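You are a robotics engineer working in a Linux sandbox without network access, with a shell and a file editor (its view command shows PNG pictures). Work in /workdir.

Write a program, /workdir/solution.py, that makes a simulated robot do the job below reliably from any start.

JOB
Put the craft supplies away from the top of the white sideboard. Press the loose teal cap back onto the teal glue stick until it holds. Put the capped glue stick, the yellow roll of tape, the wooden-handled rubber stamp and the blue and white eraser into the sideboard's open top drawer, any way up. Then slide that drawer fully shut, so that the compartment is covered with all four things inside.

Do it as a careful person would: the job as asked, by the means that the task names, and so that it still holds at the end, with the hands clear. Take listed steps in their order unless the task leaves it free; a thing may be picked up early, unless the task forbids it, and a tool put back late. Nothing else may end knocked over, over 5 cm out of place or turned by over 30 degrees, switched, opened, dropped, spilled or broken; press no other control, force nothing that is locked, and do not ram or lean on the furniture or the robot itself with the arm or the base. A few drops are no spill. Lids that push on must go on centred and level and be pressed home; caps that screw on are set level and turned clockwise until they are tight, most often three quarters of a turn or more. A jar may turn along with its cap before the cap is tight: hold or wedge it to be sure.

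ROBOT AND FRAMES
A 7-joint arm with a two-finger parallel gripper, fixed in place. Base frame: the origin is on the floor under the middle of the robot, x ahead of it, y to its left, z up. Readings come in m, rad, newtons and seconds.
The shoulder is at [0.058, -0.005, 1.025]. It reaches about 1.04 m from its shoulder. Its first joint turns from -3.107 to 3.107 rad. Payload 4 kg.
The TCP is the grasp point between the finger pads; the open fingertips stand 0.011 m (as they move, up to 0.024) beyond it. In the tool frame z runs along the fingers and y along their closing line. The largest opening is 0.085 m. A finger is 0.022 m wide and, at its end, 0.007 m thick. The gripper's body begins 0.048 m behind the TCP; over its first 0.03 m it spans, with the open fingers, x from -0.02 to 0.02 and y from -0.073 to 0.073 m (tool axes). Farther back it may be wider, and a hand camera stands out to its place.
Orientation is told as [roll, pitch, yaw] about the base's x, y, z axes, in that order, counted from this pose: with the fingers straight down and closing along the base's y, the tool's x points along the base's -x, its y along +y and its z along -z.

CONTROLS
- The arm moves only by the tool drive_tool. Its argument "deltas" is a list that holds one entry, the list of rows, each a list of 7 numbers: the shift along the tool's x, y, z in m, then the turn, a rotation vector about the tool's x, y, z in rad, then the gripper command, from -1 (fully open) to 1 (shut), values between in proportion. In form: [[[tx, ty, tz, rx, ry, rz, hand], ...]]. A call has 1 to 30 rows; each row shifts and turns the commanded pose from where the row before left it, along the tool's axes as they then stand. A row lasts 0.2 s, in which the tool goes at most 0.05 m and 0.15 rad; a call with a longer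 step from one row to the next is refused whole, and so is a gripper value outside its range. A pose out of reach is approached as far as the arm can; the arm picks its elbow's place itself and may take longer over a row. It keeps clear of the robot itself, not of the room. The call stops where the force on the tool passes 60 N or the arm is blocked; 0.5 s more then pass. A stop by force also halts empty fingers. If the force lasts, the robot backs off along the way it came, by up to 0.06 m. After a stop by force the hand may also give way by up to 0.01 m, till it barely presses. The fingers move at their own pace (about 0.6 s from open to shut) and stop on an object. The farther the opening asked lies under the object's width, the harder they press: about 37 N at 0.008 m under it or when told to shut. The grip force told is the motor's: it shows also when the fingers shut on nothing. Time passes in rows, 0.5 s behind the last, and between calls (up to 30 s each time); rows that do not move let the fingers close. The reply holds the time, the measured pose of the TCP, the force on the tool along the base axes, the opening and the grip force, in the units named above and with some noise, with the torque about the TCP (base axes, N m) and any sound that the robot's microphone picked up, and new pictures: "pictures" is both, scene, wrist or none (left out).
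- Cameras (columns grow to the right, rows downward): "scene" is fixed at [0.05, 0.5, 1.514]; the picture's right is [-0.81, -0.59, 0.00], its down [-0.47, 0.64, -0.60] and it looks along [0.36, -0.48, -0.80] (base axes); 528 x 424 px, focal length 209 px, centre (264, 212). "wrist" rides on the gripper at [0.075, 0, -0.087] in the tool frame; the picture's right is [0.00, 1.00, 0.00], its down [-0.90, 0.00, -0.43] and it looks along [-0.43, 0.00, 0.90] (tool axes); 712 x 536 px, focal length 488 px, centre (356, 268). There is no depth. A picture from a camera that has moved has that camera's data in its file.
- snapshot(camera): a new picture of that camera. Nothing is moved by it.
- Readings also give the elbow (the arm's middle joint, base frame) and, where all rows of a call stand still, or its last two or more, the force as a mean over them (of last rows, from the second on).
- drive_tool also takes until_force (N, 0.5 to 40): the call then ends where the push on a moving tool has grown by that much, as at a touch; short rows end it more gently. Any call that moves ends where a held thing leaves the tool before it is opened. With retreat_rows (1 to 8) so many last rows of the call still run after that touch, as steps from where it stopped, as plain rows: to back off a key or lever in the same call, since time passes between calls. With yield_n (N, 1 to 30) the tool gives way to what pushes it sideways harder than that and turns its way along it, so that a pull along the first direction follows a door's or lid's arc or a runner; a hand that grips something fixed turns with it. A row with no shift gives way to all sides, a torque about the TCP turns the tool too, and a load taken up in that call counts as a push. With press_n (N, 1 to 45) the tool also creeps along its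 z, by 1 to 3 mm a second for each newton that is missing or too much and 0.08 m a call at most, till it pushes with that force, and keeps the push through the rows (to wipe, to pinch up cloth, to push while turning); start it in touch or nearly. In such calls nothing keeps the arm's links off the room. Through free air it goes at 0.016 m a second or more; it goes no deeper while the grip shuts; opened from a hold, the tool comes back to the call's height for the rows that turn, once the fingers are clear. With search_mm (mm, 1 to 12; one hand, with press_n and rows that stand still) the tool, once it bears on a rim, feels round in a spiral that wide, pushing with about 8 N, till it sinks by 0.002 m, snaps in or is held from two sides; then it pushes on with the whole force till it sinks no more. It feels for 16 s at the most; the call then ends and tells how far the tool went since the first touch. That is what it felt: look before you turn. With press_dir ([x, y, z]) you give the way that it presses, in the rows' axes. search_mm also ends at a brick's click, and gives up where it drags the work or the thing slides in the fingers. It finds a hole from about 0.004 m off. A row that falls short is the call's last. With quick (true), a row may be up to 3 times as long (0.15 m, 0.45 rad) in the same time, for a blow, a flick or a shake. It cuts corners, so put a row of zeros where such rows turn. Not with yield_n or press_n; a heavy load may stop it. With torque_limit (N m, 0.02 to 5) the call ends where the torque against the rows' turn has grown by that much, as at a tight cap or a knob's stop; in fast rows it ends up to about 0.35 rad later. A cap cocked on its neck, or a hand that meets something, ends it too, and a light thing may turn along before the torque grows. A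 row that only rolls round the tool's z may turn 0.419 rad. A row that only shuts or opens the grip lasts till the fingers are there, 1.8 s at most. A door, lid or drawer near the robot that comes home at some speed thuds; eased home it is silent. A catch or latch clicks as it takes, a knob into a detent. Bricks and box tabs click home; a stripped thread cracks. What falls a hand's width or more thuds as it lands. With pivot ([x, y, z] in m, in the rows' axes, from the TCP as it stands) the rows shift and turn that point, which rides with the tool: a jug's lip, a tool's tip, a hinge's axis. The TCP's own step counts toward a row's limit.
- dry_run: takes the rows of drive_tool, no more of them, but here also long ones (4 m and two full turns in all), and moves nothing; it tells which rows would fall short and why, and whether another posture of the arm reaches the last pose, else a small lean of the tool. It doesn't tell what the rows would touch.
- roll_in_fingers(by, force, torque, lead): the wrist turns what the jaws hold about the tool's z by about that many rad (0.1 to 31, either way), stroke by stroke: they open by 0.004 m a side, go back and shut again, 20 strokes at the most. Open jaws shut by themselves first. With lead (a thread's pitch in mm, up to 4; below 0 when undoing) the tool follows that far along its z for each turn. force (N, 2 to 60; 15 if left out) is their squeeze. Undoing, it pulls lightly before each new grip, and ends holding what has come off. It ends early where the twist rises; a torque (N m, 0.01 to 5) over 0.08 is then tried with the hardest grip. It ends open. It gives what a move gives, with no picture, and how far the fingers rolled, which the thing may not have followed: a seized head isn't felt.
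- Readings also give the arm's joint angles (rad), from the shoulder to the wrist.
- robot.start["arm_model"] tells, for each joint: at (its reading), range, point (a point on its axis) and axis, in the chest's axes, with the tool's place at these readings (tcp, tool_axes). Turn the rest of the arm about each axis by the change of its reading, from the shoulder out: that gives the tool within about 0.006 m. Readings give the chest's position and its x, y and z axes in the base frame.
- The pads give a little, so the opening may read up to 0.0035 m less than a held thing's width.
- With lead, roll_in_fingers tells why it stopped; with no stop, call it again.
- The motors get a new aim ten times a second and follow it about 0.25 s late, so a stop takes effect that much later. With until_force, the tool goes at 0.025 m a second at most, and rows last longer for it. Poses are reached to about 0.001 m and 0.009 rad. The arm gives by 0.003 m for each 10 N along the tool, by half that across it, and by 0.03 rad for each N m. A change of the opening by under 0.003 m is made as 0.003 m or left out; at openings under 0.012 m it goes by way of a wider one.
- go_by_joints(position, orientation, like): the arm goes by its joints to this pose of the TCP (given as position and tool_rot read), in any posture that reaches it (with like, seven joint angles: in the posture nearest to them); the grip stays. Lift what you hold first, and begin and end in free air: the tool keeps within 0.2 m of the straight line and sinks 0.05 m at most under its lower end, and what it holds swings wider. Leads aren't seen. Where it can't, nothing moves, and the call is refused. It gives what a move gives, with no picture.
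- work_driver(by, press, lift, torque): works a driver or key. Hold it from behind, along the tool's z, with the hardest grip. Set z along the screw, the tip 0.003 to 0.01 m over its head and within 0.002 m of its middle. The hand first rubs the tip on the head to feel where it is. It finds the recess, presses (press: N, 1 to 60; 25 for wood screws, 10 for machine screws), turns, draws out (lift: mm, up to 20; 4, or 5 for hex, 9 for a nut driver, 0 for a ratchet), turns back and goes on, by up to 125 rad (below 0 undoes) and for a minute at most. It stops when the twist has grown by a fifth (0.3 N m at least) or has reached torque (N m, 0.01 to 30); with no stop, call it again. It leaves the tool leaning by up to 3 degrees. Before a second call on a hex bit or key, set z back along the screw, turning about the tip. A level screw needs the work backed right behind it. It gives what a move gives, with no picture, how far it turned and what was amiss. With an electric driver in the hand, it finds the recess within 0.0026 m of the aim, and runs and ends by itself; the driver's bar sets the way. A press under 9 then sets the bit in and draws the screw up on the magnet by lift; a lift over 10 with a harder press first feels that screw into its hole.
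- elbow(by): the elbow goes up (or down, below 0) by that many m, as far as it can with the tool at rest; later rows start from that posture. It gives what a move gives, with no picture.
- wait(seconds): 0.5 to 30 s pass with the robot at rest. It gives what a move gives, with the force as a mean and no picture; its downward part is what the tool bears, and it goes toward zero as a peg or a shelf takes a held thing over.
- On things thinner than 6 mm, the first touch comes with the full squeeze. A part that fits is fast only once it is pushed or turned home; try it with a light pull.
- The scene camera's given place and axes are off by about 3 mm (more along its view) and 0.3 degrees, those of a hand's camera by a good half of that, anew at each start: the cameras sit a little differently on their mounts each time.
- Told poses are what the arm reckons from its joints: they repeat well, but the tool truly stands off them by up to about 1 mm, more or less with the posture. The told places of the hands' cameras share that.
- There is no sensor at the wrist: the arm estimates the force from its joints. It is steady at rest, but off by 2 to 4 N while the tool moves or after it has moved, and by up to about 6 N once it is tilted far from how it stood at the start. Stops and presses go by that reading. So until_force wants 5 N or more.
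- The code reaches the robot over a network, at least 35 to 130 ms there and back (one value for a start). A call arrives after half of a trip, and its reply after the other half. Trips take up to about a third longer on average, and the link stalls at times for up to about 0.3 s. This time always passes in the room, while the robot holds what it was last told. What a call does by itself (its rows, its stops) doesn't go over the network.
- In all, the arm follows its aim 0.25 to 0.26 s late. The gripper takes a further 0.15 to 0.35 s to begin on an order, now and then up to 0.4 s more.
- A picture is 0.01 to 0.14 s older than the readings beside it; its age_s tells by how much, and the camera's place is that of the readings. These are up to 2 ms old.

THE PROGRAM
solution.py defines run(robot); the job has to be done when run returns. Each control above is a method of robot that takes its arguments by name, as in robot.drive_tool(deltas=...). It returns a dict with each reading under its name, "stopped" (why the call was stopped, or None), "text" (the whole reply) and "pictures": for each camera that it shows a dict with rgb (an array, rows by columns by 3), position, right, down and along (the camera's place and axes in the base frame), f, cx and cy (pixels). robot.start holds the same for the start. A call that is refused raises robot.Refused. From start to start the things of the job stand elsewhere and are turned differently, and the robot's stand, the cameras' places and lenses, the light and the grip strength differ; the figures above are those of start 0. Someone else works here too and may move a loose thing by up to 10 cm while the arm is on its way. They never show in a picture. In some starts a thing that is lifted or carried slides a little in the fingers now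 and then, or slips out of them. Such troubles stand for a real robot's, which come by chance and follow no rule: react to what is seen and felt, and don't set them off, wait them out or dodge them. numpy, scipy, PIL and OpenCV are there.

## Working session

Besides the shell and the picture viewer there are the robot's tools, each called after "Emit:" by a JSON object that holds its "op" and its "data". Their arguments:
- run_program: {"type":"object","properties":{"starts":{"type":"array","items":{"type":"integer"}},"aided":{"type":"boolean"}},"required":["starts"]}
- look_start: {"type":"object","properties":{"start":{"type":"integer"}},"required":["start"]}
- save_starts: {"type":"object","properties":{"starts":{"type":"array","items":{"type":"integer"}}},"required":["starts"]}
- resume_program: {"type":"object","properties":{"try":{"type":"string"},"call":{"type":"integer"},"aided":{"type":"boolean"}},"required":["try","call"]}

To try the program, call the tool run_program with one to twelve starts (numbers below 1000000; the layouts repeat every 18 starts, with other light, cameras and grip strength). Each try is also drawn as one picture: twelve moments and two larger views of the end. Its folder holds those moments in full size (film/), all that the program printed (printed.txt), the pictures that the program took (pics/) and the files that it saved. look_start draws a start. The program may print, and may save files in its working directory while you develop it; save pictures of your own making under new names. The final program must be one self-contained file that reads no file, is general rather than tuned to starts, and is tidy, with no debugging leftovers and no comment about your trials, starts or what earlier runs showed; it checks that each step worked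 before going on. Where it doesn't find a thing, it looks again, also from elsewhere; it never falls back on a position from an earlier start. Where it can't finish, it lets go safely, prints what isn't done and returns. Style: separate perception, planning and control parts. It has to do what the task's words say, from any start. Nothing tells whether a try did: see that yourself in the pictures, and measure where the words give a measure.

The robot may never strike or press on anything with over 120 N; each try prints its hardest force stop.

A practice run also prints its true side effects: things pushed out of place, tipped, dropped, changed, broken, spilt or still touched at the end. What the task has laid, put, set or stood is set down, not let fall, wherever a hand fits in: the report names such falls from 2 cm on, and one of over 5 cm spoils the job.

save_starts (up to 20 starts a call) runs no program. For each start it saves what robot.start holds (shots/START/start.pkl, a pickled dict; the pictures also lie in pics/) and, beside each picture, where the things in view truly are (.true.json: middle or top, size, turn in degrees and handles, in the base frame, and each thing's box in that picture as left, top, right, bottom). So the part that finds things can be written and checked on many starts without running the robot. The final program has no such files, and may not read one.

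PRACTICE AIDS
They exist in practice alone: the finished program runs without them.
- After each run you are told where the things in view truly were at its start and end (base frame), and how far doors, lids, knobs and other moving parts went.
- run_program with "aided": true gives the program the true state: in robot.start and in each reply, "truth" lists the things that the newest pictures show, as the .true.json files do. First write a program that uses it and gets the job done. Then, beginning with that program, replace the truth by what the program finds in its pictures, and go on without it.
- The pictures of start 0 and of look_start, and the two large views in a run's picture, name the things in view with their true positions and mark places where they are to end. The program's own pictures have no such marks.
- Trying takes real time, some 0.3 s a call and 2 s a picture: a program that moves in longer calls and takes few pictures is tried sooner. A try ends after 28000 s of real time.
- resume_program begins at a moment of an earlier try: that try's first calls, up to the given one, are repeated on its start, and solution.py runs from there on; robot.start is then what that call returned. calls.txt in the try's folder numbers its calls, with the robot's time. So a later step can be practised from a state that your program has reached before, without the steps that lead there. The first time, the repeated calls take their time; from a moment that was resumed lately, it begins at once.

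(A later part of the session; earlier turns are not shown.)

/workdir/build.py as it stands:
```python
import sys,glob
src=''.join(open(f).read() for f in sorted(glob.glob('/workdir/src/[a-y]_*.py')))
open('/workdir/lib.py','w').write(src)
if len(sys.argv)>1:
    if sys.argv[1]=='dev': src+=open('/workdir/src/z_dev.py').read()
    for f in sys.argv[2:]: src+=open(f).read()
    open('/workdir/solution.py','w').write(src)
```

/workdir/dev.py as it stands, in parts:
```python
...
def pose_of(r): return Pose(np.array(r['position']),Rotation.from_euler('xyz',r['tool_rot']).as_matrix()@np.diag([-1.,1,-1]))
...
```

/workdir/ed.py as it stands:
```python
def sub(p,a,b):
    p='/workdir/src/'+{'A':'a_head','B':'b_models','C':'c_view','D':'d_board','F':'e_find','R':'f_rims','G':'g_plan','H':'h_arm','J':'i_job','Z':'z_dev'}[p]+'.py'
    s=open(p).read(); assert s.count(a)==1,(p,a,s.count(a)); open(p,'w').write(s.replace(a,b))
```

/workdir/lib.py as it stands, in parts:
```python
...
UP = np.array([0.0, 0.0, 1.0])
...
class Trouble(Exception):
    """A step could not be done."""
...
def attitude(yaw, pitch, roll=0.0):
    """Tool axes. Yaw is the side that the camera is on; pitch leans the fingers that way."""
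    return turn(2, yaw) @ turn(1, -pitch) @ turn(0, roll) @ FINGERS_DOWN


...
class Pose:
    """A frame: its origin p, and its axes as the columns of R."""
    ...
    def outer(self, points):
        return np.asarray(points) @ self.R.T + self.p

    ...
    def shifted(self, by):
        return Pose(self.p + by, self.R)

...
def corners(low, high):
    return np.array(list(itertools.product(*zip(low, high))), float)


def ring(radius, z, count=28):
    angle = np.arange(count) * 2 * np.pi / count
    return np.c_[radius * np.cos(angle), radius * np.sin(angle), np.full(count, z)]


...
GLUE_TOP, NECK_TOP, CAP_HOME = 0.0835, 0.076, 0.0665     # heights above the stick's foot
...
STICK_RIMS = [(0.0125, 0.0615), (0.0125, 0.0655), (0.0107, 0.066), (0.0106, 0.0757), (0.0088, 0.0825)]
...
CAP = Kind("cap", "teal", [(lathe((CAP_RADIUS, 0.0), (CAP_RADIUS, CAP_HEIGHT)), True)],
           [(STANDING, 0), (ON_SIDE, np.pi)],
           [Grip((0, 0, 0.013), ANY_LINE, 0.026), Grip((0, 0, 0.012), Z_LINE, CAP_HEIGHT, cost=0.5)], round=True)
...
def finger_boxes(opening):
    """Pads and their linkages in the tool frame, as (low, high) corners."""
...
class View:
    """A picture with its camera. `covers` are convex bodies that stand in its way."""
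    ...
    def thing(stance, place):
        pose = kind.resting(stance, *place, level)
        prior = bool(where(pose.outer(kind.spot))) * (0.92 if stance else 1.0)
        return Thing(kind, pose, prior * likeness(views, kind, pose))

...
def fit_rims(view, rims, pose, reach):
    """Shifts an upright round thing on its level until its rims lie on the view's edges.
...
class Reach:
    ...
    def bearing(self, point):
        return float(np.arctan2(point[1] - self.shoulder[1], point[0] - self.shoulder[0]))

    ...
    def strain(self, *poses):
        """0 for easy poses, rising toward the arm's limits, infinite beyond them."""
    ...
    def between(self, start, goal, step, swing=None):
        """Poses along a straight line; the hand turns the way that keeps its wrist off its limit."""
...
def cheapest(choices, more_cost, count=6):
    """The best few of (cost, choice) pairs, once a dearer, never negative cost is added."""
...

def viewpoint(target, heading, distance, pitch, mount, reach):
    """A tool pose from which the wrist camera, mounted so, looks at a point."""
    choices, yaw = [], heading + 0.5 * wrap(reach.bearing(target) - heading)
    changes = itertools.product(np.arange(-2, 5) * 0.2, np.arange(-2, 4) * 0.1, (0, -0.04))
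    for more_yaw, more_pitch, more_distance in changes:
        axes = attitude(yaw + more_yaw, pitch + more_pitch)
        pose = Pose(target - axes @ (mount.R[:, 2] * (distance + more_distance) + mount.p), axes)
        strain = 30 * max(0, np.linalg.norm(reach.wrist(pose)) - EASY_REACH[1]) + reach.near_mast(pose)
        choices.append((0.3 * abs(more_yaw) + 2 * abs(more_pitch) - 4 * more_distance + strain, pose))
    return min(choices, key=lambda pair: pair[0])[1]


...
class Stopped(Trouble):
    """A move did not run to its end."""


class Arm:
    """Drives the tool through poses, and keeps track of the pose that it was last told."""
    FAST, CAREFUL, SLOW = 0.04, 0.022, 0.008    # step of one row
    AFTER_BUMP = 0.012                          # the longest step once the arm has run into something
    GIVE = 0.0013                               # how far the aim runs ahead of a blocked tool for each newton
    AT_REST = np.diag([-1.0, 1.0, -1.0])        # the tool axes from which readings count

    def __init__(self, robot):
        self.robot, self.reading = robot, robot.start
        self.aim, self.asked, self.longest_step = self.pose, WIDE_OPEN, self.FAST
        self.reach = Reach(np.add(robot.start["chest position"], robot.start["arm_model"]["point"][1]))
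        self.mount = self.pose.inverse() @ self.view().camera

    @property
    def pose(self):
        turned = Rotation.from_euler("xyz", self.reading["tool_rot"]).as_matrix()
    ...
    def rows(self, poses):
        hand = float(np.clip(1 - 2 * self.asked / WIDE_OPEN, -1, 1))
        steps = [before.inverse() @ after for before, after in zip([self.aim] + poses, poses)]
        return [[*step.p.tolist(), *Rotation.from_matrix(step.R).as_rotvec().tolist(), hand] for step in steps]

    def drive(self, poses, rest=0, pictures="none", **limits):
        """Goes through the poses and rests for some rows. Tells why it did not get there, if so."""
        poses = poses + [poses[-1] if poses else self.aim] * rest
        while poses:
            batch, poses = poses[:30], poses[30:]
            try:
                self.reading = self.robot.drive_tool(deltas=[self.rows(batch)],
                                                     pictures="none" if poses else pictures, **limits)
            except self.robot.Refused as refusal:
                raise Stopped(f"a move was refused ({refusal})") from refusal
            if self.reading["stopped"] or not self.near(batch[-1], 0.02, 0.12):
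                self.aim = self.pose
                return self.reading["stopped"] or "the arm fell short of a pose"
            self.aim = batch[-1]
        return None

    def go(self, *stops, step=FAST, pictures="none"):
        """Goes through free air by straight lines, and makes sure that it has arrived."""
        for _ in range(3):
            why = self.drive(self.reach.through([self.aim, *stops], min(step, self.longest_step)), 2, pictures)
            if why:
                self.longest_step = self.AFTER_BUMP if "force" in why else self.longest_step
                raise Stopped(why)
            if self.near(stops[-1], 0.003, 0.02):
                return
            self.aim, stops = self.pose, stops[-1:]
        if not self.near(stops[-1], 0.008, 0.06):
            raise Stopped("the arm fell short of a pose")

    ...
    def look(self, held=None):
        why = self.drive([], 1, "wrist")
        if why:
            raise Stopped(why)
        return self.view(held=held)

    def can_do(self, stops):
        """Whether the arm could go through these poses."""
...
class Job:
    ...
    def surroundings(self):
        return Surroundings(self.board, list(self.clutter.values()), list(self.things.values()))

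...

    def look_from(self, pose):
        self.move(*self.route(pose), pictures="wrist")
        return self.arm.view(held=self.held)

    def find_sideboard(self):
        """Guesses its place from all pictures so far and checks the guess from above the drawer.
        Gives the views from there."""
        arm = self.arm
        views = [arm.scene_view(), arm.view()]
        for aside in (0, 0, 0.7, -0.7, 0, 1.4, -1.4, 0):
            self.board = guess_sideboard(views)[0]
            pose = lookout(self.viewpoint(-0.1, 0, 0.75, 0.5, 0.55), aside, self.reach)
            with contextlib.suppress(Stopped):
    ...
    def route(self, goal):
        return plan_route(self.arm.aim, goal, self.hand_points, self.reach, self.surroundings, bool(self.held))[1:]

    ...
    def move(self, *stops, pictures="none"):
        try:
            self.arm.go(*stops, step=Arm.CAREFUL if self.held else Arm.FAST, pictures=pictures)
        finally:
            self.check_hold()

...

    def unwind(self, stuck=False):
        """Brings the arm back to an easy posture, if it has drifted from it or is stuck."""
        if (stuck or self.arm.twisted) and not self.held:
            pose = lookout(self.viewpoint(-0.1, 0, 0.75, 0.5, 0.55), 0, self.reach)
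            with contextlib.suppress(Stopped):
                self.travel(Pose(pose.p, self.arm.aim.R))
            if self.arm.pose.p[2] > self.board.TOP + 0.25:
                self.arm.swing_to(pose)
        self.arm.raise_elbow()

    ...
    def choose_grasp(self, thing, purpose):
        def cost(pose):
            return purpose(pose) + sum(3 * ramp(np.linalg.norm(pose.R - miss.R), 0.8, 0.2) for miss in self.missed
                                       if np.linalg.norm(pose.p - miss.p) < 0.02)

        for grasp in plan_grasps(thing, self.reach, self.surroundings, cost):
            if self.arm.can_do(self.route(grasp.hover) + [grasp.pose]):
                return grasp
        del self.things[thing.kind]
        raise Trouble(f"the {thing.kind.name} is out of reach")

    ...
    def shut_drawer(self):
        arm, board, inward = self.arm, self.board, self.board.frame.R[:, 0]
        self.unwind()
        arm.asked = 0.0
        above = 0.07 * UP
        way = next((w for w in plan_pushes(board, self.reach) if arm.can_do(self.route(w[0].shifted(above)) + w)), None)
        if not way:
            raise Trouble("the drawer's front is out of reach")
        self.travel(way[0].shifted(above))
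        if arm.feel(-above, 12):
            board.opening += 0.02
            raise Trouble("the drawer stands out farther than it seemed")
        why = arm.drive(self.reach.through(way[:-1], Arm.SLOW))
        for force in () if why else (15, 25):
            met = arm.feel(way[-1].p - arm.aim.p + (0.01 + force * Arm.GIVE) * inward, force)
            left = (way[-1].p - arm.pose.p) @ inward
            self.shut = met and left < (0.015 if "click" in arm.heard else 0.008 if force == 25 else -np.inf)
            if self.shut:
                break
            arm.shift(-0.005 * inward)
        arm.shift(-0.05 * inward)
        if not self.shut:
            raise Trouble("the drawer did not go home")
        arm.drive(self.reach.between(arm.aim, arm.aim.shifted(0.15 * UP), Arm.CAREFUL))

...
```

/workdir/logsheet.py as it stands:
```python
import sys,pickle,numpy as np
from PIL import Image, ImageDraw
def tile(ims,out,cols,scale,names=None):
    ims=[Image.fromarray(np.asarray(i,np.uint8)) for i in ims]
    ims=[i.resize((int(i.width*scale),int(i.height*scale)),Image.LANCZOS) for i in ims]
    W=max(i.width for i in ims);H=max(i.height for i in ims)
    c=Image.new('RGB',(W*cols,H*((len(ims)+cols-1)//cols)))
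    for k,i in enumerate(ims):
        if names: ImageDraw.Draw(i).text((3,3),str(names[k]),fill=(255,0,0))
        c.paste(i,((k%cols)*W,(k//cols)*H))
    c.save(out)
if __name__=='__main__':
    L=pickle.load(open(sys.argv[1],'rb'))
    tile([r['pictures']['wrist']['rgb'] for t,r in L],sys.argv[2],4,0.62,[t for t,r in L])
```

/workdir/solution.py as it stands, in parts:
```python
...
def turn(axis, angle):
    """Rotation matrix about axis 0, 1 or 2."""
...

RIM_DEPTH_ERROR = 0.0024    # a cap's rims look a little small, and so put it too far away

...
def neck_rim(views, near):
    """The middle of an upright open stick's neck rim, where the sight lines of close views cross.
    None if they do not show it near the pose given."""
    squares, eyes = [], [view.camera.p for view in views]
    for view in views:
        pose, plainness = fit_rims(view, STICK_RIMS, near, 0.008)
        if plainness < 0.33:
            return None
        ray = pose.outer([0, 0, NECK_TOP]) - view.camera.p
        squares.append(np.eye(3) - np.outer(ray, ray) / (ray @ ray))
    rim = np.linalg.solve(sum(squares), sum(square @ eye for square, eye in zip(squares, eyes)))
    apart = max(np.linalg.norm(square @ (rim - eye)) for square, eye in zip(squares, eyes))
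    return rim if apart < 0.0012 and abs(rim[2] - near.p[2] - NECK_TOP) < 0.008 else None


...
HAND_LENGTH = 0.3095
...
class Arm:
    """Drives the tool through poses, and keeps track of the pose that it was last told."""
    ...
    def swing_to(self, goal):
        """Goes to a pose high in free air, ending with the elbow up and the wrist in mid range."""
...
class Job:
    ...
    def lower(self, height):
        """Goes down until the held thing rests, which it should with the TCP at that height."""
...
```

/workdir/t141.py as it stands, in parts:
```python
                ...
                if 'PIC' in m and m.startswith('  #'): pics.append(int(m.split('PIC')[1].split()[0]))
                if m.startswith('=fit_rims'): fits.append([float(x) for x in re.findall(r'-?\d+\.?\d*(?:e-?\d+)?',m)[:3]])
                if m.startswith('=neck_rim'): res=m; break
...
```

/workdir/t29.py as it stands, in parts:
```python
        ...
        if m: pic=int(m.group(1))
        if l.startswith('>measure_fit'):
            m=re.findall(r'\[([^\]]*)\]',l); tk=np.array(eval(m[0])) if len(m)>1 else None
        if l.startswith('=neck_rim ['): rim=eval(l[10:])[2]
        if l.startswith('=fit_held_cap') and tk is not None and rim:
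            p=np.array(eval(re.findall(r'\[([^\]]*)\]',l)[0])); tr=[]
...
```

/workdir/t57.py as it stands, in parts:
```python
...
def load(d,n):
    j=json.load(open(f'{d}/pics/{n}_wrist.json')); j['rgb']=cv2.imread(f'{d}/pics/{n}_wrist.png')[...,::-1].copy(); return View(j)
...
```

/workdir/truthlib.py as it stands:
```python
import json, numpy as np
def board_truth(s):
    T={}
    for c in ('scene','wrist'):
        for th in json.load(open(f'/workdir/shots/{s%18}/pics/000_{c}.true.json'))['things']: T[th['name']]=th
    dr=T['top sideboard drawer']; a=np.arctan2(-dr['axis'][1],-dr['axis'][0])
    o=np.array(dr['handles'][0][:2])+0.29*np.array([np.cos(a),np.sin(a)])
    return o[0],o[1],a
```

```bash
cd /workdir && cat > t142.py <<'E'
from dev import *
pairs=pickle.load(open('neckpairs.pkl','rb'))
def view2(r):
    t=pose_of(r); cap=Pose(np.array([-0.005,0,0.03]),attitude(0,0.35).T)
    return View(r['pictures']['wrist'],[t.outer(corners(*b)) for b in finger_boxes(r['grip_width'])]+[t.outer(cap.outer(CAP.points))])
def cross(views,near):
    sq,eyes,pl=[],[v.camera.p for v in views],[]
    for v in views:
        pose,p=fit_rims(v,STICK_RIMS,near,0.008); pl.append(p)
        ray=pose.outer([0,0,NECK_TOP])-v.camera.p
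        sq.append(np.eye(3)-np.outer(ray,ray)/(ray@ray))
    rim=np.linalg.solve(sum(sq),sum(s@e for s,e in zip(sq,eyes)))
    return rim,max(np.linalg.norm(s@(rim-e)) for s,e in zip(sq,eyes)),pl
out=[]
for name,rs,near,res,nxt,tr in pairs:
    vs=[view2(r) for r in rs]; near=Pose(np.array([*near[:2],.8]),np.eye(3))
    R={dz:cross(vs,near.shifted(UP*dz/1000)) for dz in (-8,-6,-4,-2,0,2,4,6)}
    out.append(R)
    best=max(R,key=lambda d:sum(R[d][2]))
    f=lambda r:f"z{(r[0][2]-.876)*1e3:+5.1f} ap{r[1]*1e3:.1f} pl{r[2][0]:.2f},{r[2][1]:.2f}"
    print(f"{name:14s}",f(R[0]),'| best',f"{best:+d}",f(R[best]),np.round((R[best][0]-R[0][0])[:2]*1e3,1),'REJ' if 'None' in res else '',nxt[12:],flush=True)
pickle.dump(out,open('neckres.pkl','wb'))
E
time python t142.py
```

```text
023_start10    z +0.1 ap0.1 pl0.44,0.43 | best -2 z -0.6 ap0.1 pl0.46,0.48 [0.1 0. ]  True [ 0.2 -0.3  0.4]
023_start12    z +2.7 ap0.1 pl0.55,0.43 | best +2 z +3.2 ap0.1 pl0.58,0.47 [ 0.2 -0.2]  True [ 0.4 -0.1  0.2]
025_start13    z -0.8 ap0.1 pl0.50,0.47 | best -2 z -1.4 ap0.0 pl0.53,0.53 [0.2 0.1]  True [0.5 0.5 0.5]
026_start8     z +2.1 ap0.2 pl0.51,0.50 | best +0 z +2.1 ap0.2 pl0.51,0.50 [0. 0.]  True [ 0.  -0.1 -0.1]
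027_start3     z +2.4 ap0.2 pl0.56,0.48 | best +0 z +2.4 ap0.2 pl0.56,0.48 [0. 0.]  True [ 0.3 -0.2 -0.3]
027_start7     z +0.8 ap0.0 pl0.61,0.52 | best +0 z +0.8 ap0.0 pl0.61,0.52 [0. 0.]  True [0.2 0.4 0.1]
028_start0     z +2.5 ap0.2 pl0.39,0.47 | best +2 z +3.5 ap0.0 pl0.45,0.49 [-0.2 -0. ]  
028_start0     z +2.4 ap0.2 pl0.39,0.47 | best +2 z +3.4 ap0.0 pl0.44,0.50 [-0.2  0. ]  False [-0.4  0.5 16.4]
028_start0     z +2.7 ap0.1 pl0.41,0.43 | best +2 z +3.2 ap0.1 pl0.44,0.45 [ 0.1 -0. ]  False [-1.2  0.8  8. ]
028_start0     z +3.0 ap0.1 pl0.40,0.44 | best +2 z +3.5 ap0.1 pl0.44,0.46 [0.1 0. ]  True [ 0.7 -0.3  0.5]
028_start1     z +0.5 ap0.0 pl0.64,0.59 | best +0 z +0.5 ap0.0 pl0.64,0.59 [0. 0.]  
028_start1     z +0.8 ap0.2 pl0.50,0.55 | best -2 z +0.2 ap0.4 pl0.53,0.54 [-0.1 -0. ]  True [0.2 0.1 0.6]
028_start4     z -0.4 ap0.1 pl0.57,0.46 | best -2 z -0.8 ap0.1 pl0.61,0.50 [-0.2  0.1]  
028_start4     z +0.1 ap0.2 pl0.58,0.46 | best -2 z -0.1 ap0.0 pl0.60,0.50 [-0.2  0.1]  True [0.8 0.3 0.4]
029_start2     z -0.0 ap0.3 pl0.47,0.42 | best -2 z -1.0 ap0.3 pl0.52,0.47 [-0.1 -0.1]  True [-0.  -0.2  0.1]
029_start5     z +1.6 ap0.3 pl0.53,0.56 | best +2 z +2.2 ap0.3 pl0.54,0.57 [-0. -0.]  True [0.4 0.5 0.3]
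030_start2     z -0.2 ap0.2 pl0.50,0.46 | best -2 z -1.1 ap0.1 pl0.55,0.53 [-0.1 -0. ] REJ 
030_start2     z -0.6 ap0.2 pl0.44,0.49 | best -2 z -1.4 ap0.1 pl0.50,0.53 [0. 0.]  True [-0.1 -0.   0.3]
030_start5     z -1.6 ap0.7 pl0.43,0.47 | best +0 z -1.6 ap0.7 pl0.43,0.47 [0. 0.]  True [-0.   0.8  0.2]
031_start18    z +1.7 ap0.1 pl0.49,0.52 | best +0 z +1.7 ap0.1 pl0.49,0.52 [0. 0.]  True [ 0.9 -0.1  0.5]
031_start19    z +1.4 ap0.1 pl0.64,0.59 | best +0 z +1.4 ap0.1 pl0.64,0.59 [0. 0.]  True [0.5 0.5 0.4]
031_start20    z +0.5 ap0.2 pl0.52,0.46 | best -2 z -0.4 ap0.3 pl0.53,0.49 [-0.1  0.1]  True [0.5 0.8 0.3]
031_start21    z +3.0 ap0.1 pl0.56,0.50 | best +2 z +3.5 ap0.0 pl0.61,0.49 [ 0.  -0.2]  True [0.4 0.6 0.5]
031_start22    z +0.8 ap0.0 pl0.60,0.50 | best +0 z +0.8 ap0.0 pl0.60,0.50 [0. 0.]  True [ 0.   0.4 -0. ]
031_start23    z -0.3 ap0.1 pl0.45,0.44 | best -4 z -3.0 ap0.1 pl0.52,0.54 [0.  0.3]  True [ 0.4 -0.1  0. ]
031_start24    z -0.9 ap0.1 pl0.43,0.41 | best -6 z -4.9 ap0.1 pl0.52,0.53 [0.1 0.2]  False [-0.3 -0.2  7.7]
031_start24    z -0.7 ap0.0 pl0.42,0.43 | best -6 z -4.4 ap0.1 pl0.53,0.52 [0.2 0.2]  False [-0.6 -0.4  7.1]
031_start24    z -0.7 ap0.1 pl0.44,0.42 | best -6 z -4.7 ap0.1 pl0.53,0.53 [0.1 0.3]  True [-0.1  0.1  0. ]
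031_start25    z +1.0 ap0.1 pl0.56,0.46 | best +0 z +1.0 ap0.1 pl0.56,0.46 [0. 0.]  True [-0.2  0.3  0.2]
031_start26    z -0.7 ap0.3 pl0.42,0.38 | best -4 z -2.8 ap0.3 pl0.49,0.47 [ 0.1 -0.1] REJ 
031_start26    z -3.8 ap0.7 pl0.39,0.39 | best -4 z -3.3 ap0.0 pl0.47,0.46 [-0.1  0.6] REJ 
031_start26    z -0.5 ap0.0 pl0.40,0.41 | best -4 z -2.4 ap0.1 pl0.47,0.47 [ 0. -0.]  True [0.1 0.  0. ]
032_start19    z +0.5 ap0.0 pl0.58,0.63 | best +0 z +0.5 ap0.0 pl0.58,0.63 [0. 0.]  True [ 0.2 -0.3 -0.2]
032_start27    z +1.8 ap0.0 pl0.59,0.57 | best +0 z +1.8 ap0.0 pl0.59,0.57 [0. 0.]  True [0.5 0.6 0.4]
032_start28    z -0.5 ap0.1 pl0.45,0.46 | best -2 z -1.1 ap0.0 pl0.50,0.52 [ 0. -0.]  True [-0.3  0.1 -0.1]
032_start29    z +1.6 ap0.2 pl0.50,0.48 | best +2 z +2.2 ap0.1 pl0.52,0.51 [ 0. -0.]  True [0.2 0.4 0.2]
032_start30    z +0.7 ap0.1 pl0.50,0.50 | best +0 z +0.7 ap0.1 pl0.50,0.50 [0. 0.]  True [ 0.  -0.2 -0.5]
032_start31    z +1.5 ap0.1 pl0.53,0.51 | best +2 z +2.3 ap0.1 pl0.54,0.50 [-0.1 -0.1]  True [0.2 0.2 0.2]
032_start32    z +0.6 ap0.0 pl0.53,0.43 | best -2 z -0.5 ap0.1 pl0.56,0.51 [-0.1  0. ]  True [-0.4  0.4  0.1]
032_start33    z +0.0 ap0.1 pl0.55,0.51 | best +0 z +0.0 ap0.1 pl0.55,0.51 [0. 0.]  True [ 0.6 -0.   0.2]
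032_start34    z -0.2 ap0.1 pl0.55,0.47 | best -2 z -1.1 ap0.1 pl0.56,0.51 [0.  0.1]  True [0.2 0.4 0.5]
032_start35    z +1.1 ap0.1 pl0.53,0.54 | best +0 z +1.1 ap0.1 pl0.53,0.54 [0. 0.]  True [ 0.3 -0.1 -0. ]
033_start11    z +1.9 ap0.1 pl0.51,0.51 | best +2 z +2.6 ap0.0 pl0.53,0.53 [0. 0.]  True [ 0.4 -0.3  0. ]
033_start2     z-16.2 ap0.9 pl0.16,0.11 | best +4 z-16.5 ap1.0 pl0.18,0.11 [ 0.1 -0.7] REJ 
033_start7     z +5.1 ap3.7 pl0.14,0.10 | best +4 z +4.2 ap4.0 pl0.15,0.10 [ 1.2 -1.4] REJ 
033_start7     z +0.7 ap0.0 pl0.50,0.46 | best +0 z +0.7 ap0.0 pl0.50,0.46 [0. 0.] REJ 
033_start7     z +0.6 ap0.1 pl0.46,0.50 | best +0 z +0.6 ap0.1 pl0.46,0.50 [0. 0.]  True [ 0.2  0.3 -0.1]
033_start9     z +5.4 ap1.6 pl0.11,0.15 | best +6 z +5.8 ap0.6 pl0.12,0.16 [-1.7 -1. ] REJ 
033_start9     z -0.7 ap0.1 pl0.46,0.48 | best -4 z -3.0 ap0.1 pl0.54,0.56 [0.1 0.1]  True [-0.1 -0.  -0.3]
035_start2     z -0.4 ap0.1 pl0.44,0.43 | best -2 z -1.6 ap0.1 pl0.49,0.47 [ 0. -0.]  True [0.3 0.  0.4]
036_start36    z +1.3 ap0.0 pl0.52,0.53 | best +0 z +1.3 ap0.0 pl0.52,0.53 [0. 0.]  True [-0.2  0.3  0.1]
036_start38    z +7.0 ap0.0 pl0.51,0.40 | best +4 z +6.3 ap0.1 pl0.51,0.49 [ 0.7 -0.3]  True [ 0.6 -0.  -0.1]
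036_start39    z +1.1 ap0.0 pl0.65,0.49 | best -2 z +0.9 ap0.3 pl0.62,0.53 [-0.1  0.2]  True [0.2 0.1 0.6]
036_start40    z +0.8 ap0.1 pl0.60,0.50 | best +0 z +0.8 ap0.1 pl0.60,0.50 [0. 0.]  True [-0.4  0.5  0.1]
036_start41    z -4.2 ap0.3 pl0.43,0.39 | best -6 z -4.5 ap0.1 pl0.52,0.53 [ 0.8 -0.5]  True [ 0.6 -0.1 -0.2]
036_start42    z +0.4 ap0.1 pl0.48,0.48 | best -2 z -0.5 ap0.0 pl0.50,0.48 [-0.  0.]  True [-0.   0.1  0.3]
036_start43    z +1.3 ap0.1 pl0.57,0.45 | best -2 z +0.5 ap0.1 pl0.55,0.49 [-0.  -0.1]  True [-0.1  0.   0.5]
036_start44    z +1.6 ap0.2 pl0.52,0.51 | best +0 z +1.6 ap0.2 pl0.52,0.51 [0. 0.]  True [-0.   0.2 -0.2]
036_start45    z -0.5 ap0.0 pl0.46,0.50 | best -4 z -3.4 ap0.1 pl0.57,0.58 [0.2 0. ]  True [ 0.9 -0.4 -0. ]
036_start47    z +1.1 ap0.1 pl0.53,0.56 | best +0 z +1.1 ap0.1 pl0.53,0.56 [0. 0.]  True [ 0.4 -0.1  0.5]
038_start107   z +0.9 ap0.1 pl0.55,0.54 | best +0 z +0.9 ap0.1 pl0.55,0.54 [0. 0.]  True [-0.   0.4  0.4]
039_start107   z +1.1 ap0.1 pl0.49,0.37 | best -2 z -0.0 ap0.2 pl0.48,0.38 [ 0.1 -0.1]  True [0.1 0.2 0.4]
039_start53    z +1.2 ap0.1 pl0.58,0.47 | best +0 z +1.2 ap0.1 pl0.58,0.47 [0. 0.]  True [ 0.5 -0.3  0.4]
039_start55    z -0.4 ap0.2 pl0.63,0.54 | best -2 z -1.4 ap0.4 pl0.63,0.60 [-0.1  0. ]  True [-0.1  0.1  0.1]
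039_start71    z +0.1 ap0.1 pl0.57,0.47 | best -2 z -0.3 ap0.1 pl0.57,0.51 [0. 0.]  True [ 0.5 -0.1  0.1]
040_start55    z -0.0 ap0.1 pl0.57,0.52 | best -2 z -1.0 ap0.1 pl0.63,0.61 [-0.1  0. ]  True [ 0.3 -0.   0.4]
040_start59    z -0.2 ap0.2 pl0.44,0.45 | best -4 z -2.7 ap0.0 pl0.50,0.54 [0.  0.2]  True [ 0.3 -0.1  0.2]
041_start48    z +1.8 ap0.1 pl0.53,0.49 | best +2 z +2.5 ap0.0 pl0.55,0.51 [ 0.  -0.1]  True [ 0.2 -0.1  0.3]
041_start51    z +0.4 ap0.1 pl0.61,0.46 | best -2 z -0.3 ap0.0 pl0.60,0.50 [ 0. -0.]  True [-0.3  0.1 -0.1]
041_start55    z -0.1 ap0.0 pl0.48,0.47 | best -2 z -1.5 ap0.0 pl0.54,0.53 [0.  0.1]  True [ 0.3 -0.2  0.4]
041_start58    z +0.1 ap0.0 pl0.55,0.51 | best -2 z -0.7 ap0.1 pl0.56,0.53 [ 0.1 -0. ]  True [ 0.4  0.9 -0.1]
045_start140   z -8.9 ap0.1 pl0.46,0.39 | best -6 z -4.3 ap0.1 pl0.55,0.49 [ 0.5 -0.2] REJ 
045_start140   z -9.3 ap0.1 pl0.38,0.46 | best -6 z -4.7 ap0.1 pl0.49,0.55 [ 0.6 -0.1] REJ 
045_start140   z -9.0 ap0.1 pl0.46,0.39 | best -6 z -4.4 ap0.1 pl0.54,0.49 [ 0.5 -0.1] REJ 
045_start140   z -8.0 ap0.1 pl0.46,0.40 | best -6 z -3.7 ap0.0 pl0.54,0.50 [ 0.5 -0.1] REJ 
045_start140   z -9.2 ap0.1 pl0.39,0.45 | best -6 z -4.4 ap0.0 pl0.49,0.53 [ 0.6 -0.1] REJ 
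045_start140   z -8.3 ap0.1 pl0.47,0.40 | best -6 z -3.8 ap0.0 pl0.54,0.50 [ 0.4 -0.2] REJ 
045_start140   z -9.2 ap0.1 pl0.46,0.39 | best -6 z -4.5 ap0.1 pl0.53,0.50 [ 0.5 -0.1] REJ 
045_start140   z -8.9 ap0.1 pl0.38,0.45 | best -6 z -4.2 ap0.1 pl0.49,0.54 [ 0.5 -0.2] REJ 
045_start140   z -9.1 ap0.1 pl0.45,0.38 | best -6 z -4.2 ap0.0 pl0.55,0.50 [ 0.5 -0.1] REJ 
045_start140   z -5.4 ap0.9 pl0.46,0.38 | best -6 z -4.4 ap0.0 pl0.55,0.50 [ 1.1 -0.8]  True [0.  0.2 0.3]
045_start145   z +1.5 ap0.0 pl0.54,0.60 | best +0 z +1.5 ap0.0 pl0.54,0.60 [0. 0.]  True [0.4 0.  0.1]
real	3m21.270s
user	3m20.617s
sys	0m0.792s
```

```bash
cd /workdir && cat > t143.py <<'E'
from dev import *
import re
pairs=pickle.load(open('neckpairs.pkl','rb')); R=pickle.load(open('neckres.pkl','rb'))
num=lambda s:[float(x) for x in re.findall(r'-?\d+\.?\d*(?:e-?\d+)?',s)]
seen={}; rows=[]
for (name,rs,near,res,nxt,tr),r in zip(pairs,R):
    if 'None' in res: continue
    T=open(f'runs/{name}/trace.txt').read().split('\n'); i=T.index(res)
    m=[l for l in T[:i] if l.startswith('>measure_fit')]; c=[l for l in T[i:i+3] if l.startswith('=fit_held_cap')]
    if not m or not c or len(num(m[-1]))<6: continue
    tk=np.array(num(m[-1])[:3]); c=num(c[0]); cap=Pose(np.array(c[:3]),attitude(*c[3:6]))
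    best=max(r,key=lambda d:sum(r[d][2])); h=cap.R[:,2]@(tk-cap.p)*1e3
    rows.append((h,(r[0][0][2]-.876)*1e3,(r[best][0][2]-.876)*1e3)); print(name,np.round(rows[-1],1),'old',round(h+rows[-1][1],1),'new',round(h+rows[-1][2],1),nxt[12:17])
a=np.array(rows)
for k in (1,2): d=a[:,0]+a[:,k]; print(np.median(d),np.median(abs(d-np.median(d))),d.std(),a[:,k].mean())
E
python t143.py
```

```text
023_start10 [ 1.7  0.1 -0.6] old 1.8 new 1.1 True 
023_start12 [-4.2  2.7  3.2] old -1.5 new -1.0 True 
025_start13 [ 0.4 -0.8 -1.4] old -0.3 new -0.9 True 
026_start8 [-2.5  2.1  2.1] old -0.4 new -0.4 True 
027_start3 [-3.1  2.4  2.4] old -0.8 new -0.8 True 
027_start7 [-0.9  0.8  0.8] old -0.1 new -0.1 True 
028_start0 [-2.5  2.5  3.5] old -0.1 new 1.0 
028_start0 [-2.5  2.4  3.4] old -0.1 new 0.9 False
028_start0 [-1.9  2.7  3.2] old 0.8 new 1.3 False
028_start0 [-3.8  3.   3.5] old -0.8 new -0.3 True 
028_start1 [-0.3  0.5  0.5] old 0.2 new 0.2 
028_start1 [-0.7  0.8  0.2] old 0.1 new -0.5 True 
028_start4 [ 0.4 -0.4 -0.8] old -0.0 new -0.3 
028_start4 [ 0.6  0.1 -0.1] old 0.8 new 0.6 True 
029_start2 [ 1.2 -0.  -1. ] old 1.2 new 0.1 True 
029_start5 [-2.9  1.6  2.2] old -1.3 new -0.7 True 
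030_start2 [-0.6 -0.6 -1.4] old -1.1 new -2.0 True 
030_start5 [-3.2 -1.6 -1.6] old -4.7 new -4.7 True 
031_start18 [-2.3  1.7  1.7] old -0.7 new -0.7 True 
031_start19 [-0.7  1.4  1.4] old 0.7 new 0.7 True 
031_start20 [-0.6  0.5 -0.4] old -0.2 new -1.1 True 
031_start21 [-2.7  3.   3.5] old 0.3 new 0.8 True 
031_start22 [-1.7  0.8  0.8] old -0.9 new -0.9 True 
031_start23 [ 2.5 -0.3 -3. ] old 2.2 new -0.5 True 
031_start24 [ 3.9 -0.9 -4.9] old 2.9 new -1.0 False
031_start24 [ 4.  -0.7 -4.4] old 3.3 new -0.4 False
031_start24 [ 3.8 -0.7 -4.7] old 3.2 new -0.9 True 
031_start25 [-1.6  1.   1. ] old -0.6 new -0.6 True 
031_start26 [-3.6 -0.5 -2.4] old -4.1 new -6.0 True 
032_start19 [-0.6  0.5  0.5] old -0.1 new -0.1 True 
032_start27 [-3.3  1.8  1.8] old -1.5 new -1.5 True 
032_start28 [ 1.5 -0.5 -1.1] old 0.9 new 0.3 True 
032_start29 [-1.9  1.6  2.2] old -0.2 new 0.3 True 
032_start30 [0.4 0.7 0.7] old 1.2 new 1.2 True 
032_start31 [-3.3  1.5  2.3] old -1.8 new -1.0 True 
032_start32 [ 0.7  0.6 -0.5] old 1.3 new 0.2 True 
032_start33 [-0.9  0.   0. ] old -0.8 new -0.8 True 
032_start34 [ 0.4 -0.2 -1.1] old 0.1 new -0.7 True 
032_start35 [-1.7  1.1  1.1] old -0.6 new -0.6 True 
033_start11 [-1.9  1.9  2.6] old -0.1 new 0.6 True 
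033_start7 [-0.4  0.6  0.6] old 0.2 new 0.2 True 
033_start9 [ 0.8 -0.7 -3. ] old 0.1 new -2.2 True 
035_start2 [ 0.4 -0.4 -1.6] old -0.1 new -1.2 True 
036_start36 [-1.3  1.3  1.3] old 0.0 new 0.0 True 
036_start38 [-7.2  7.   6.3] old -0.2 new -0.9 True 
036_start39 [-0.2  1.1  0.9] old 0.9 new 0.6 True 
036_start40 [-0.9  0.8  0.8] old -0.1 new -0.1 True 
036_start41 [ 3.1 -4.2 -4.5] old -1.1 new -1.4 True 
036_start42 [-0.4  0.4 -0.5] old -0.1 new -0.9 True 
036_start43 [-1.1  1.3  0.5] old 0.2 new -0.7 True 
036_start44 [-1.6  1.6  1.6] old -0.1 new -0.1 True 
036_start45 [ 3.1 -0.5 -3.4] old 2.6 new -0.3 True 
036_start47 [-1.4  1.1  1.1] old -0.3 new -0.3 True 
038_start107 [-0.7  0.9  0.9] old 0.2 new 0.2 True 
039_start107 [ 0.   1.1 -0. ] old 1.2 new -0.0 True 
039_start53 [-1.7  1.2  1.2] old -0.5 new -0.5 True 
039_start55 [ 0.5 -0.4 -1.4] old 0.1 new -0.9 True 
039_start71 [-0.   0.1 -0.3] old 0.1 new -0.4 True 
040_start55 [ 0.9 -0.  -1. ] old 0.9 new -0.1 True 
040_start59 [ 1.7 -0.2 -2.7] old 1.5 new -1.0 True 
041_start48 [-4.2  1.8  2.5] old -2.4 new -1.7 True 
041_start51 [-0.3  0.4 -0.3] old 0.1 new -0.7 True 
041_start55 [ 0.5 -0.1 -1.5] old 0.4 new -1.0 True 
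041_start58 [-0.7  0.1 -0.7] old -0.6 new -1.5 True 
045_start140 [ 3.2 -5.4 -4.4] old -2.2 new -1.2 True 
045_start145 [-1.8  1.5  1.5] old -0.3 new -0.3 True 
-0.06654833075185748 0.5519125851540974 1.3706605703611785 0.6558373958072042
-0.4738554227630884 0.5036360754747364 1.1429104192318589 0.13780869450416308
```

```bash
cd /workdir && python - <<'E'
from ed import sub
sub('R','''    None if they do not show it near the pose given."""
    squares, eyes = [], [view.camera.p for view in views]
    for view in views:
        pose, plainness = fit_rims(view, STICK_RIMS, near, 0.008)
        if plainness < 0.33:
''','''    None if they do not show it near the pose given. The camera's own error may put it higher or lower."""
    levels = ([fit_rims(view, STICK_RIMS, near.shifted(rise * UP), 0.008) for view in views]
              for rise in np.arange(-4, 5) * 0.002)
    fits = max(levels, key=lambda level: sum(plainness for _, plainness in level))
    squares, eyes = [], [view.camera.p for view in views]
    for view, (pose, plainness) in zip(views, fits):
        if plainness < 0.33:
''')
sub('R',"abs(rim[2] - near.p[2] - NECK_TOP) < 0.008 else None","abs(rim[2] - pose.p[2] - NECK_TOP) < 0.005 else None")
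sub('R',"RIM_DEPTH_ERROR = 0.0024 ","RIM_DEPTH_ERROR = 0.0019 ")
E
cat > x_mast.py <<'E'

import re
def run(robot):
    arm=Arm(robot); S=arm.reach.shoulder
    def pose(b,r,z,pitch=0.5):
        R=attitude(b,pitch); return Pose(S+turn(2,b)@[r,0,z]+HAND_LENGTH*R[:,2],R)
    arm.swing_to(pose(0.5,0.35,0.35))
    B=np.arange(0.6,2.31,0.07)
    for z in (-0.15,-0.05,0.05,0.1,0.15,0.2,0.25,0.3,0.35,0.4):
        line=[]
        for r in (0.24,0.28,0.32,0.36,0.42,0.5,0.58):
            t=robot.dry_run(deltas=[arm.rows([pose(0.5,r,z)]+[pose(b,r,z) for b in B])])
            m=re.search(r'\(row (\d+): ([^;]*)',t['text'])
            line.append(f"{B[int(m[1])-2]:.2f}{'b' if 'body' in m[2] else '?'}" if m and int(m[1])>1 else ' --- ' if not m else ' 1st ')
        print(f"z{z:+.2f}",*line)
E
python build.py final x_mast.py; tail -3 solution.py
```

```text
            m=re.search(r'\(row (\d+): ([^;]*)',t['text'])
            line.append(f"{B[int(m[1])-2]:.2f}{'b' if 'body' in m[2] else '?'}" if m and int(m[1])>1 else ' --- ' if not m else ' 1st ')
        print(f"z{z:+.2f}",*line)
```

Emit:
{"op": "run_program", "data": {"starts": [145], "aided": true}}

```text
start 145: the program ran to its end; ended at 13 s after 71 calls; force stops 0; side effects: none; picture: runs/046_start145/film.png
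truly, at the start (base frame, m): glue stick middle [0.349, 0.629, 0.842], turned -129.0 degrees; washi tape roll middle [0.436, 0.687, 0.807], turned -28.0 degrees; top sideboard drawer inside top [0.219, 0.601, 0.576], turned -45.0 degrees; rubber stamp middle [0.475, 0.604, 0.839], turned -125.0 degrees; eraser middle [0.599, 0.667, 0.806], turned -18.0 degrees; top sideboard drawer middle [0.176, 0.557, 0.628], slid to 0.28 (shut 0.0, open 0.348)
truly, at the end (base frame, m): glue stick middle [0.349, 0.629, 0.842], turned -129.0 degrees; washi tape roll middle [0.436, 0.687, 0.807], turned -28.0 degrees; top sideboard drawer inside top [0.219, 0.601, 0.576], turned -45.0 degrees; rubber stamp middle [0.475, 0.604, 0.839], turned -125.0 degrees; eraser middle [0.599, 0.667, 0.806], turned -18.0 degrees; top sideboard drawer middle [0.176, 0.557, 0.628], slid to 0.28 (shut 0.0, open 0.348); sponge middle [0.593, 0.437, 0.816]
truly, parts that move: top sideboard drawer slides from 0 (shut) to 348 (open) mm: 280 at the start, 280 to 280 on the way, 280 at the end
z-0.15 1.93b  ---   ---   ---   ---   ---   --- 
z-0.05 1.93b  ---   ---   ---   ---   ---   --- 
z+0.05 2.00b 2.14b  ---   ---   ---   ---   --- 
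z+0.10 1.93b 2.07b  ---   ---   ---   ---   --- 
z+0.15 1.86b 2.07b  ---   ---   ---   ---   --- 
z+0.20 1.86b 2.07b  ---   ---   ---   ---   --- 
z+0.25 1.93b 2.07b  ---   ---   ---   ---   --- 
z+0.30 1.86b 2.07b  ---   ---   ---   ---   --- 
z+0.35 1.86b 2.07b  ---   ---   ---   ---   --- 
z+0.40 1.93b 2.07b 2.28b  ---   ---   ---   ---
```

```bash
cd /workdir && python - <<'E'
from ed import sub
sub('H','''    """A move did not run to its end."""
''','''    """A move did not, or would not, run to its end."""


class FellShort(Stopped):
    """The arm could not get to a pose, though it met nothing."""
''')
sub('H','''    AT_REST = np.diag([-1.0, 1.0, -1.0])        # the tool axes from which readings count
''','''    AT_REST = np.diag([-1.0, 1.0, -1.0])        # the tool axes from which readings count
    SHORT = "the arm fell short of a pose"
''')
sub('H','''or "the arm fell short of a pose"''','''or self.SHORT''')
sub('H','''            if why:
                self.longest_step = self.AFTER_BUMP''','''            if why == self.SHORT:
                raise FellShort(why)
            if why:
                self.longest_step = self.AFTER_BUMP''')
sub('H','''raise Stopped("the arm fell short of a pose")''','''raise FellShort(self.SHORT)''')
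sub('G','''def viewpoint(target''','''def plan_sidesteps(start, points, reach, surroundings):
    """Poses on a level with the start that the hand gets to through free air, the easiest first."""
    goals = [(10 * distance, start.shifted(by)) for distance in (0.06, 0.12) for by in ring(distance, 0.0, 8)]

    def crowding(goal):
        cost = surroundings.crowding(reach.between(start, goal, 0.02), points)
        return cost if cost < 3 else np.inf
    return cheapest([(cost + reach.strain(goal) + abs(reach.bearing(goal.p)), goal) for cost, goal in goals],
                    crowding, 10)


def viewpoint(target''')
sub('J','''    def look_from(self, pose):
        self.move(*self.route(pose), pictures="wrist")
        return self.arm.view(held=self.held)
''','''    def look_from(self, pose):
        """A view from a pose, or with an empty hand from as near to it as the arm gets."""
        for _ in range(2):
            try:
                self.move(*self.route(pose), pictures="wrist")
                return self.arm.view(held=self.held)
            except FellShort:
                if self.held:
                    raise
                self.sidestep()
        return self.arm.look()
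''')
sub('J','''    def unwind(self, stuck=False):
        """Brings the arm back to an easy posture, if it has drifted from it or is stuck."""
''','''    def sidestep(self):
        """If the arm cannot rise, as with its elbow under the robot's own mast, moves it to where it can."""
        arm = self.arm
        if not arm.can_do([arm.aim.shifted(0.06 * UP)]):
            goals = plan_sidesteps(arm.aim, self.hand_points, self.reach, self.surroundings)
            goal = next((goal for goal in goals if arm.can_do([goal, goal.shifted(0.1 * UP)])), None)
            if goal:
                self.move(goal)

    def unwind(self, stuck=False):
        """Brings the arm back to an easy posture, if it has drifted from it or is stuck."""
        with contextlib.suppress(Stopped):
            self.sidestep()
''')
sub('J','''raise Trouble(f"the {thing.kind.name} is out of reach")''','''raise Stopped(f"the {thing.kind.name} is out of reach")''')
sub('J','''raise Trouble("the drawer's front is out of reach")''','''raise Stopped("the drawer's front is out of reach")''')
E
python build.py dev && python -m pyflakes lib.py 2>/dev/null | head
```

```text
(no output)
```

Emit:
{"op": "run_program", "data": {"starts": [145,140], "aided": true}}

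```text
start 145: the program ran to its end; ended at 262 s after 110 calls; force stops 0; side effects: none; picture: runs/047_start145/film.png
truly, at the start (base frame, m): glue stick middle [0.349, 0.629, 0.842], turned -129.0 degrees; washi tape roll middle [0.436, 0.687, 0.807], turned -28.0 degrees; top sideboard drawer inside top [0.219, 0.601, 0.576], turned -45.0 degrees; rubber stamp middle [0.475, 0.604, 0.839], turned -125.0 degrees; eraser middle [0.599, 0.667, 0.806], turned -18.0 degrees; top sideboard drawer middle [0.176, 0.557, 0.628], slid to 0.28 (shut 0.0, open 0.348)
truly, at the end (base frame, m): top sideboard drawer middle [0.374, 0.755, 0.628], slid to -0.0 (shut 0.0, open 0.348); sponge middle [0.593, 0.437, 0.816]; kitchen scale middle [0.253, 0.876, 0.809], turned -45.0 degrees; measuring jug middle [0.521, 0.848, 0.872], turned -15.0 degrees; tall glass middle [0.677, 0.718, 0.875], turned 45.0 degrees
truly, parts that move: top sideboard drawer slides from 0 (shut) to 348 (open) mm: 280 at the start, -0 to 280 on the way, -0 at the end; kitchen scale tare button slides from 0 (shut) to 2 (open) mm: -0 at the start, -0 to -0 on the way, -0 at the end; book press crank turns from 0 (shut) to 2520 (open) degrees: 0.1 at the start, 0.1 to 0.1 on the way, 0.1 at the end; Advent journal cover turns from 0 (shut) to 175 (open) degrees: -0 at the start, -0 to -0 on the way, -0 at the end; middle sideboard drawer slides from 0 (shut) to 348 (open) mm: 0 at the start, 0 to 0 on the way, 0 at the end; book press platen slides from 0 (shut) to 56 (open) mm: 0 at the start, 0 to 0 on the way, 0 at the end; left sideboard door turns from 0 (shut) to 108 (open) degrees: 0 at the start, 0 to 0 on the way, 0 at the end
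Trying again: the eraser has been moved.
All done.

start 140: the program ran to its end; ended at 223 s after 91 calls; force stops 0; side effects: none; picture: runs/047_start140/film.png
truly, at the start (base frame, m): glue stick middle [0.695, 0.17, 0.842], turned -30.0 degrees; washi tape roll middle [0.694, 0.237, 0.807], turned 23.0 degrees; top sideboard drawer inside top [0.58, 0.27, 0.576], turned -90.0 degrees; rubber stamp middle [0.83, 0.116, 0.839], turned 83.0 degrees; eraser middle [0.774, -0.009, 0.806], turned 75.0 degrees; top sideboard drawer middle [0.518, 0.27, 0.628], slid to 0.28 (shut 0.0, open 0.348); sponge middle [0.728, -0.11, 0.816]
truly, at the end (base frame, m): top sideboard drawer middle [0.798, 0.27, 0.628], slid to -0.0 (shut 0.0, open 0.348); kitchen scale tare button middle [0.712, 0.357, 0.819], slid to -0.0 (shut 0.0, open 0.002); kitchen scale middle [0.798, 0.412, 0.809], turned -90.0 degrees; measuring jug middle [0.968, 0.201, 0.872], turned -60.0 degrees
truly, parts that move: top sideboard drawer slides from 0 (shut) to 348 (open) mm: 280 at the start, -0 to 280 on the way, -0 at the end; kitchen scale tare button slides from 0 (shut) to 2 (open) mm: -0 at the start, -0 to -0 on the way, -0 at the end; book press crank turns from 0 (shut) to 2520 (open) degrees: 0.1 at the start, 0.1 to 0.1 on the way, 0.1 at the end; water mister trigger turns from 0 (shut) to 20 (open) degrees: -0 at the start, -0 to -0 on the way, -0 at the end; book press platen slides from 0 (shut) to 56 (open) mm: 0 at the start, 0 to 0 on the way, 0 at the end; Advent journal cover turns from 0 (shut) to 175 (open) degrees: -0 at the start, -0 to -0 on the way, -0 at the end; middle sideboard drawer slides from 0 (shut) to 348 (open) mm: 0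 at the start, 0 to 0 on the way, 0 at the end; left sideboard door turns from 0 (shut) to 108 (open) degrees: 0 at the start, 0 to 0 on the way, 0 at the end
All done.
```

```bash
cd /workdir && f=runs/047_start145/trace.txt; n=$(grep -n ">check_drawer" $f | head -1 | cut -d: -f1); sed -n "$n,+45p" $f | cut -c1-230; grep -h "neck_rim\|note thread\|settle_depth\|fit_held" runs/047_*/trace.txt; grep -c "dry would" runs/047_*/trace.txt
```

```text
>check_drawer _
>inspect_drawer _
  #97 12 t233.6 p[0.1282, 0.5871, 0.9245] w0.0851 F[-1.94, 0.46, 0.66] q[1.7, 0.5, 0.2, 1.7, 0.1, 0.5, -0.5]   g0.1 PIC22
  TRUTH eraser [0.58, 0.762, 0.806] -> [0.102, 0.69, 0.581] tilt 0
  #98 8 t236.4 p[0.2246, 0.4745, 0.9165] w0.0851 F[-2.16, -0.09, 1.53] q[1.6, 0.4, 0.4, 2.1, 0.5, 0.1, -0.8]   g0.2 PIC23
=find <glue stick [0.2073, 0.5092, 0.6212] up1.00 L0.73>
=find <tape [0.1581, 0.6355, 0.5835] up1.00 L0.77>
=find <stamp [0.1914, 0.5624, 0.615] up1.00 L0.91>
=find <eraser [0.1015, 0.6864, 0.582] up1.00 L0.74>
>shut_drawer _
>sidestep _
  dry would fall short: row 1, 2 (row 1: the arm would meet the robot's body; short by 0.029 m and 0.0 rad; another posture of the arm reaches the last pose)
=can_do False
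  dry would fall short: row 1, 2, 3, 4, 5 (row 1: the arm would meet the robot's body; short by 0.026 m and 0.0 rad; another posture of the arm reaches the last pose)
=can_do False
=can_do True
  #102 4 t238.8 p[0.2848, 0.4741, 0.9163] w0.0851 F[-2.28, 0.42, 1.38] q[1.3, 0.4, 0.1, 2.1, 0.5, 0.1, -0.7]   g0.1 
=can_do True
  #104 11 t243.0 p[0.1186, 0.352, 0.8282] w0.0 F[-0.58, -1.08, 1.64] q[1.5, 0.4, -0.0, 2.3, 0.4, 0.4, -1.1]   g30.3 
  #105 15 t246.7 p[0.1196, 0.3525, 0.7573] w0.0 F[-0.4, -0.7, 1.4] q[1.6, 0.6, 0.2, 2.3, 0.5, 0.1, -1.2] until_force=12   g30.2 
  #106 30 t253.4 p[0.2704, 0.5035, 0.7521] w0.0 F[-3.2, -3.3, 2.0] q[1.9, 1.0, 0.8, 2.1, 0.4, -0.4, -1.2]   g29.4 
  #107 6 t255.2 p[0.3021, 0.5355, 0.752] w0.0 F[-6.2, -6.0, 3.0] q[1.8, 1.0, 0.7, 2.0, 0.4, -0.3, -1.2]   g28.9 
  #108 12 t257.7 p[0.3259, 0.5592, 0.753] w0.0 F[-3.9, -2.6, 3.0] q[1.7, 1.0, 0.7, 1.9, 0.4, -0.3, -1.2] until_force=15 STOP: the force on the tool changed by as much as was asked; the commanded  HEARD:click g30.3 
  #109 7 t259.8 p[0.2906, 0.5239, 0.7531] w0.0 F[-1.2, -0.4, 0.9] q[1.8, 1.0, 0.7, 2.1, 0.3, -0.4, -1.1]   g29.6 
  #110 7 t261.8 p[0.2903, 0.5237, 0.9027] w0.0 F[-0.7, -0.2, 2.2] q[1.8, 0.6, 0.6, 2.0, 0.5, 0.0, -1.0]   g29.9 
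=neck_rim [0.6951, 0.1712, 0.8719]
=fit_held_cap <[-0.0058, 0.0014, 0.034] [1.4, 0.06, -0.34]>
=settle_depth <[-0.0055, 0.0014, 0.0337] [1.4, 0.06, -0.34]>
note thread True [ 0.4 -0.3 -0.1]
=neck_rim [0.3487, 0.6268, 0.8772]
=fit_held_cap <[-0.0068, 0.0001, 0.0284] [-0.0, 0.15, 0.0]>
=settle_depth <[-0.0065, 0.0001, 0.0279] [-0.0, 0.15, 0.0]>
note thread True [ 0.2 -0.2 -0.2]
runs/047_start140/trace.txt:0
runs/047_start145/trace.txt:2
```

```bash
cd /workdir && python - <<'E'
from ed import sub
sub('J','''                self.unwind(isinstance(trouble, Stopped))
''','''                with contextlib.suppress(Trouble):
                    self.unwind(isinstance(trouble, Stopped))
''')
E
python build.py final && cp solution.py final_v4.py && python -c "import ast;ast.parse(open('solution.py').read())" && diff final_v3.py solution.py | grep -c '^[<>]'; awk 'length>120' solution.py; grep -n "open(\|pickle\|truth" solution.py
```

```text
66
```

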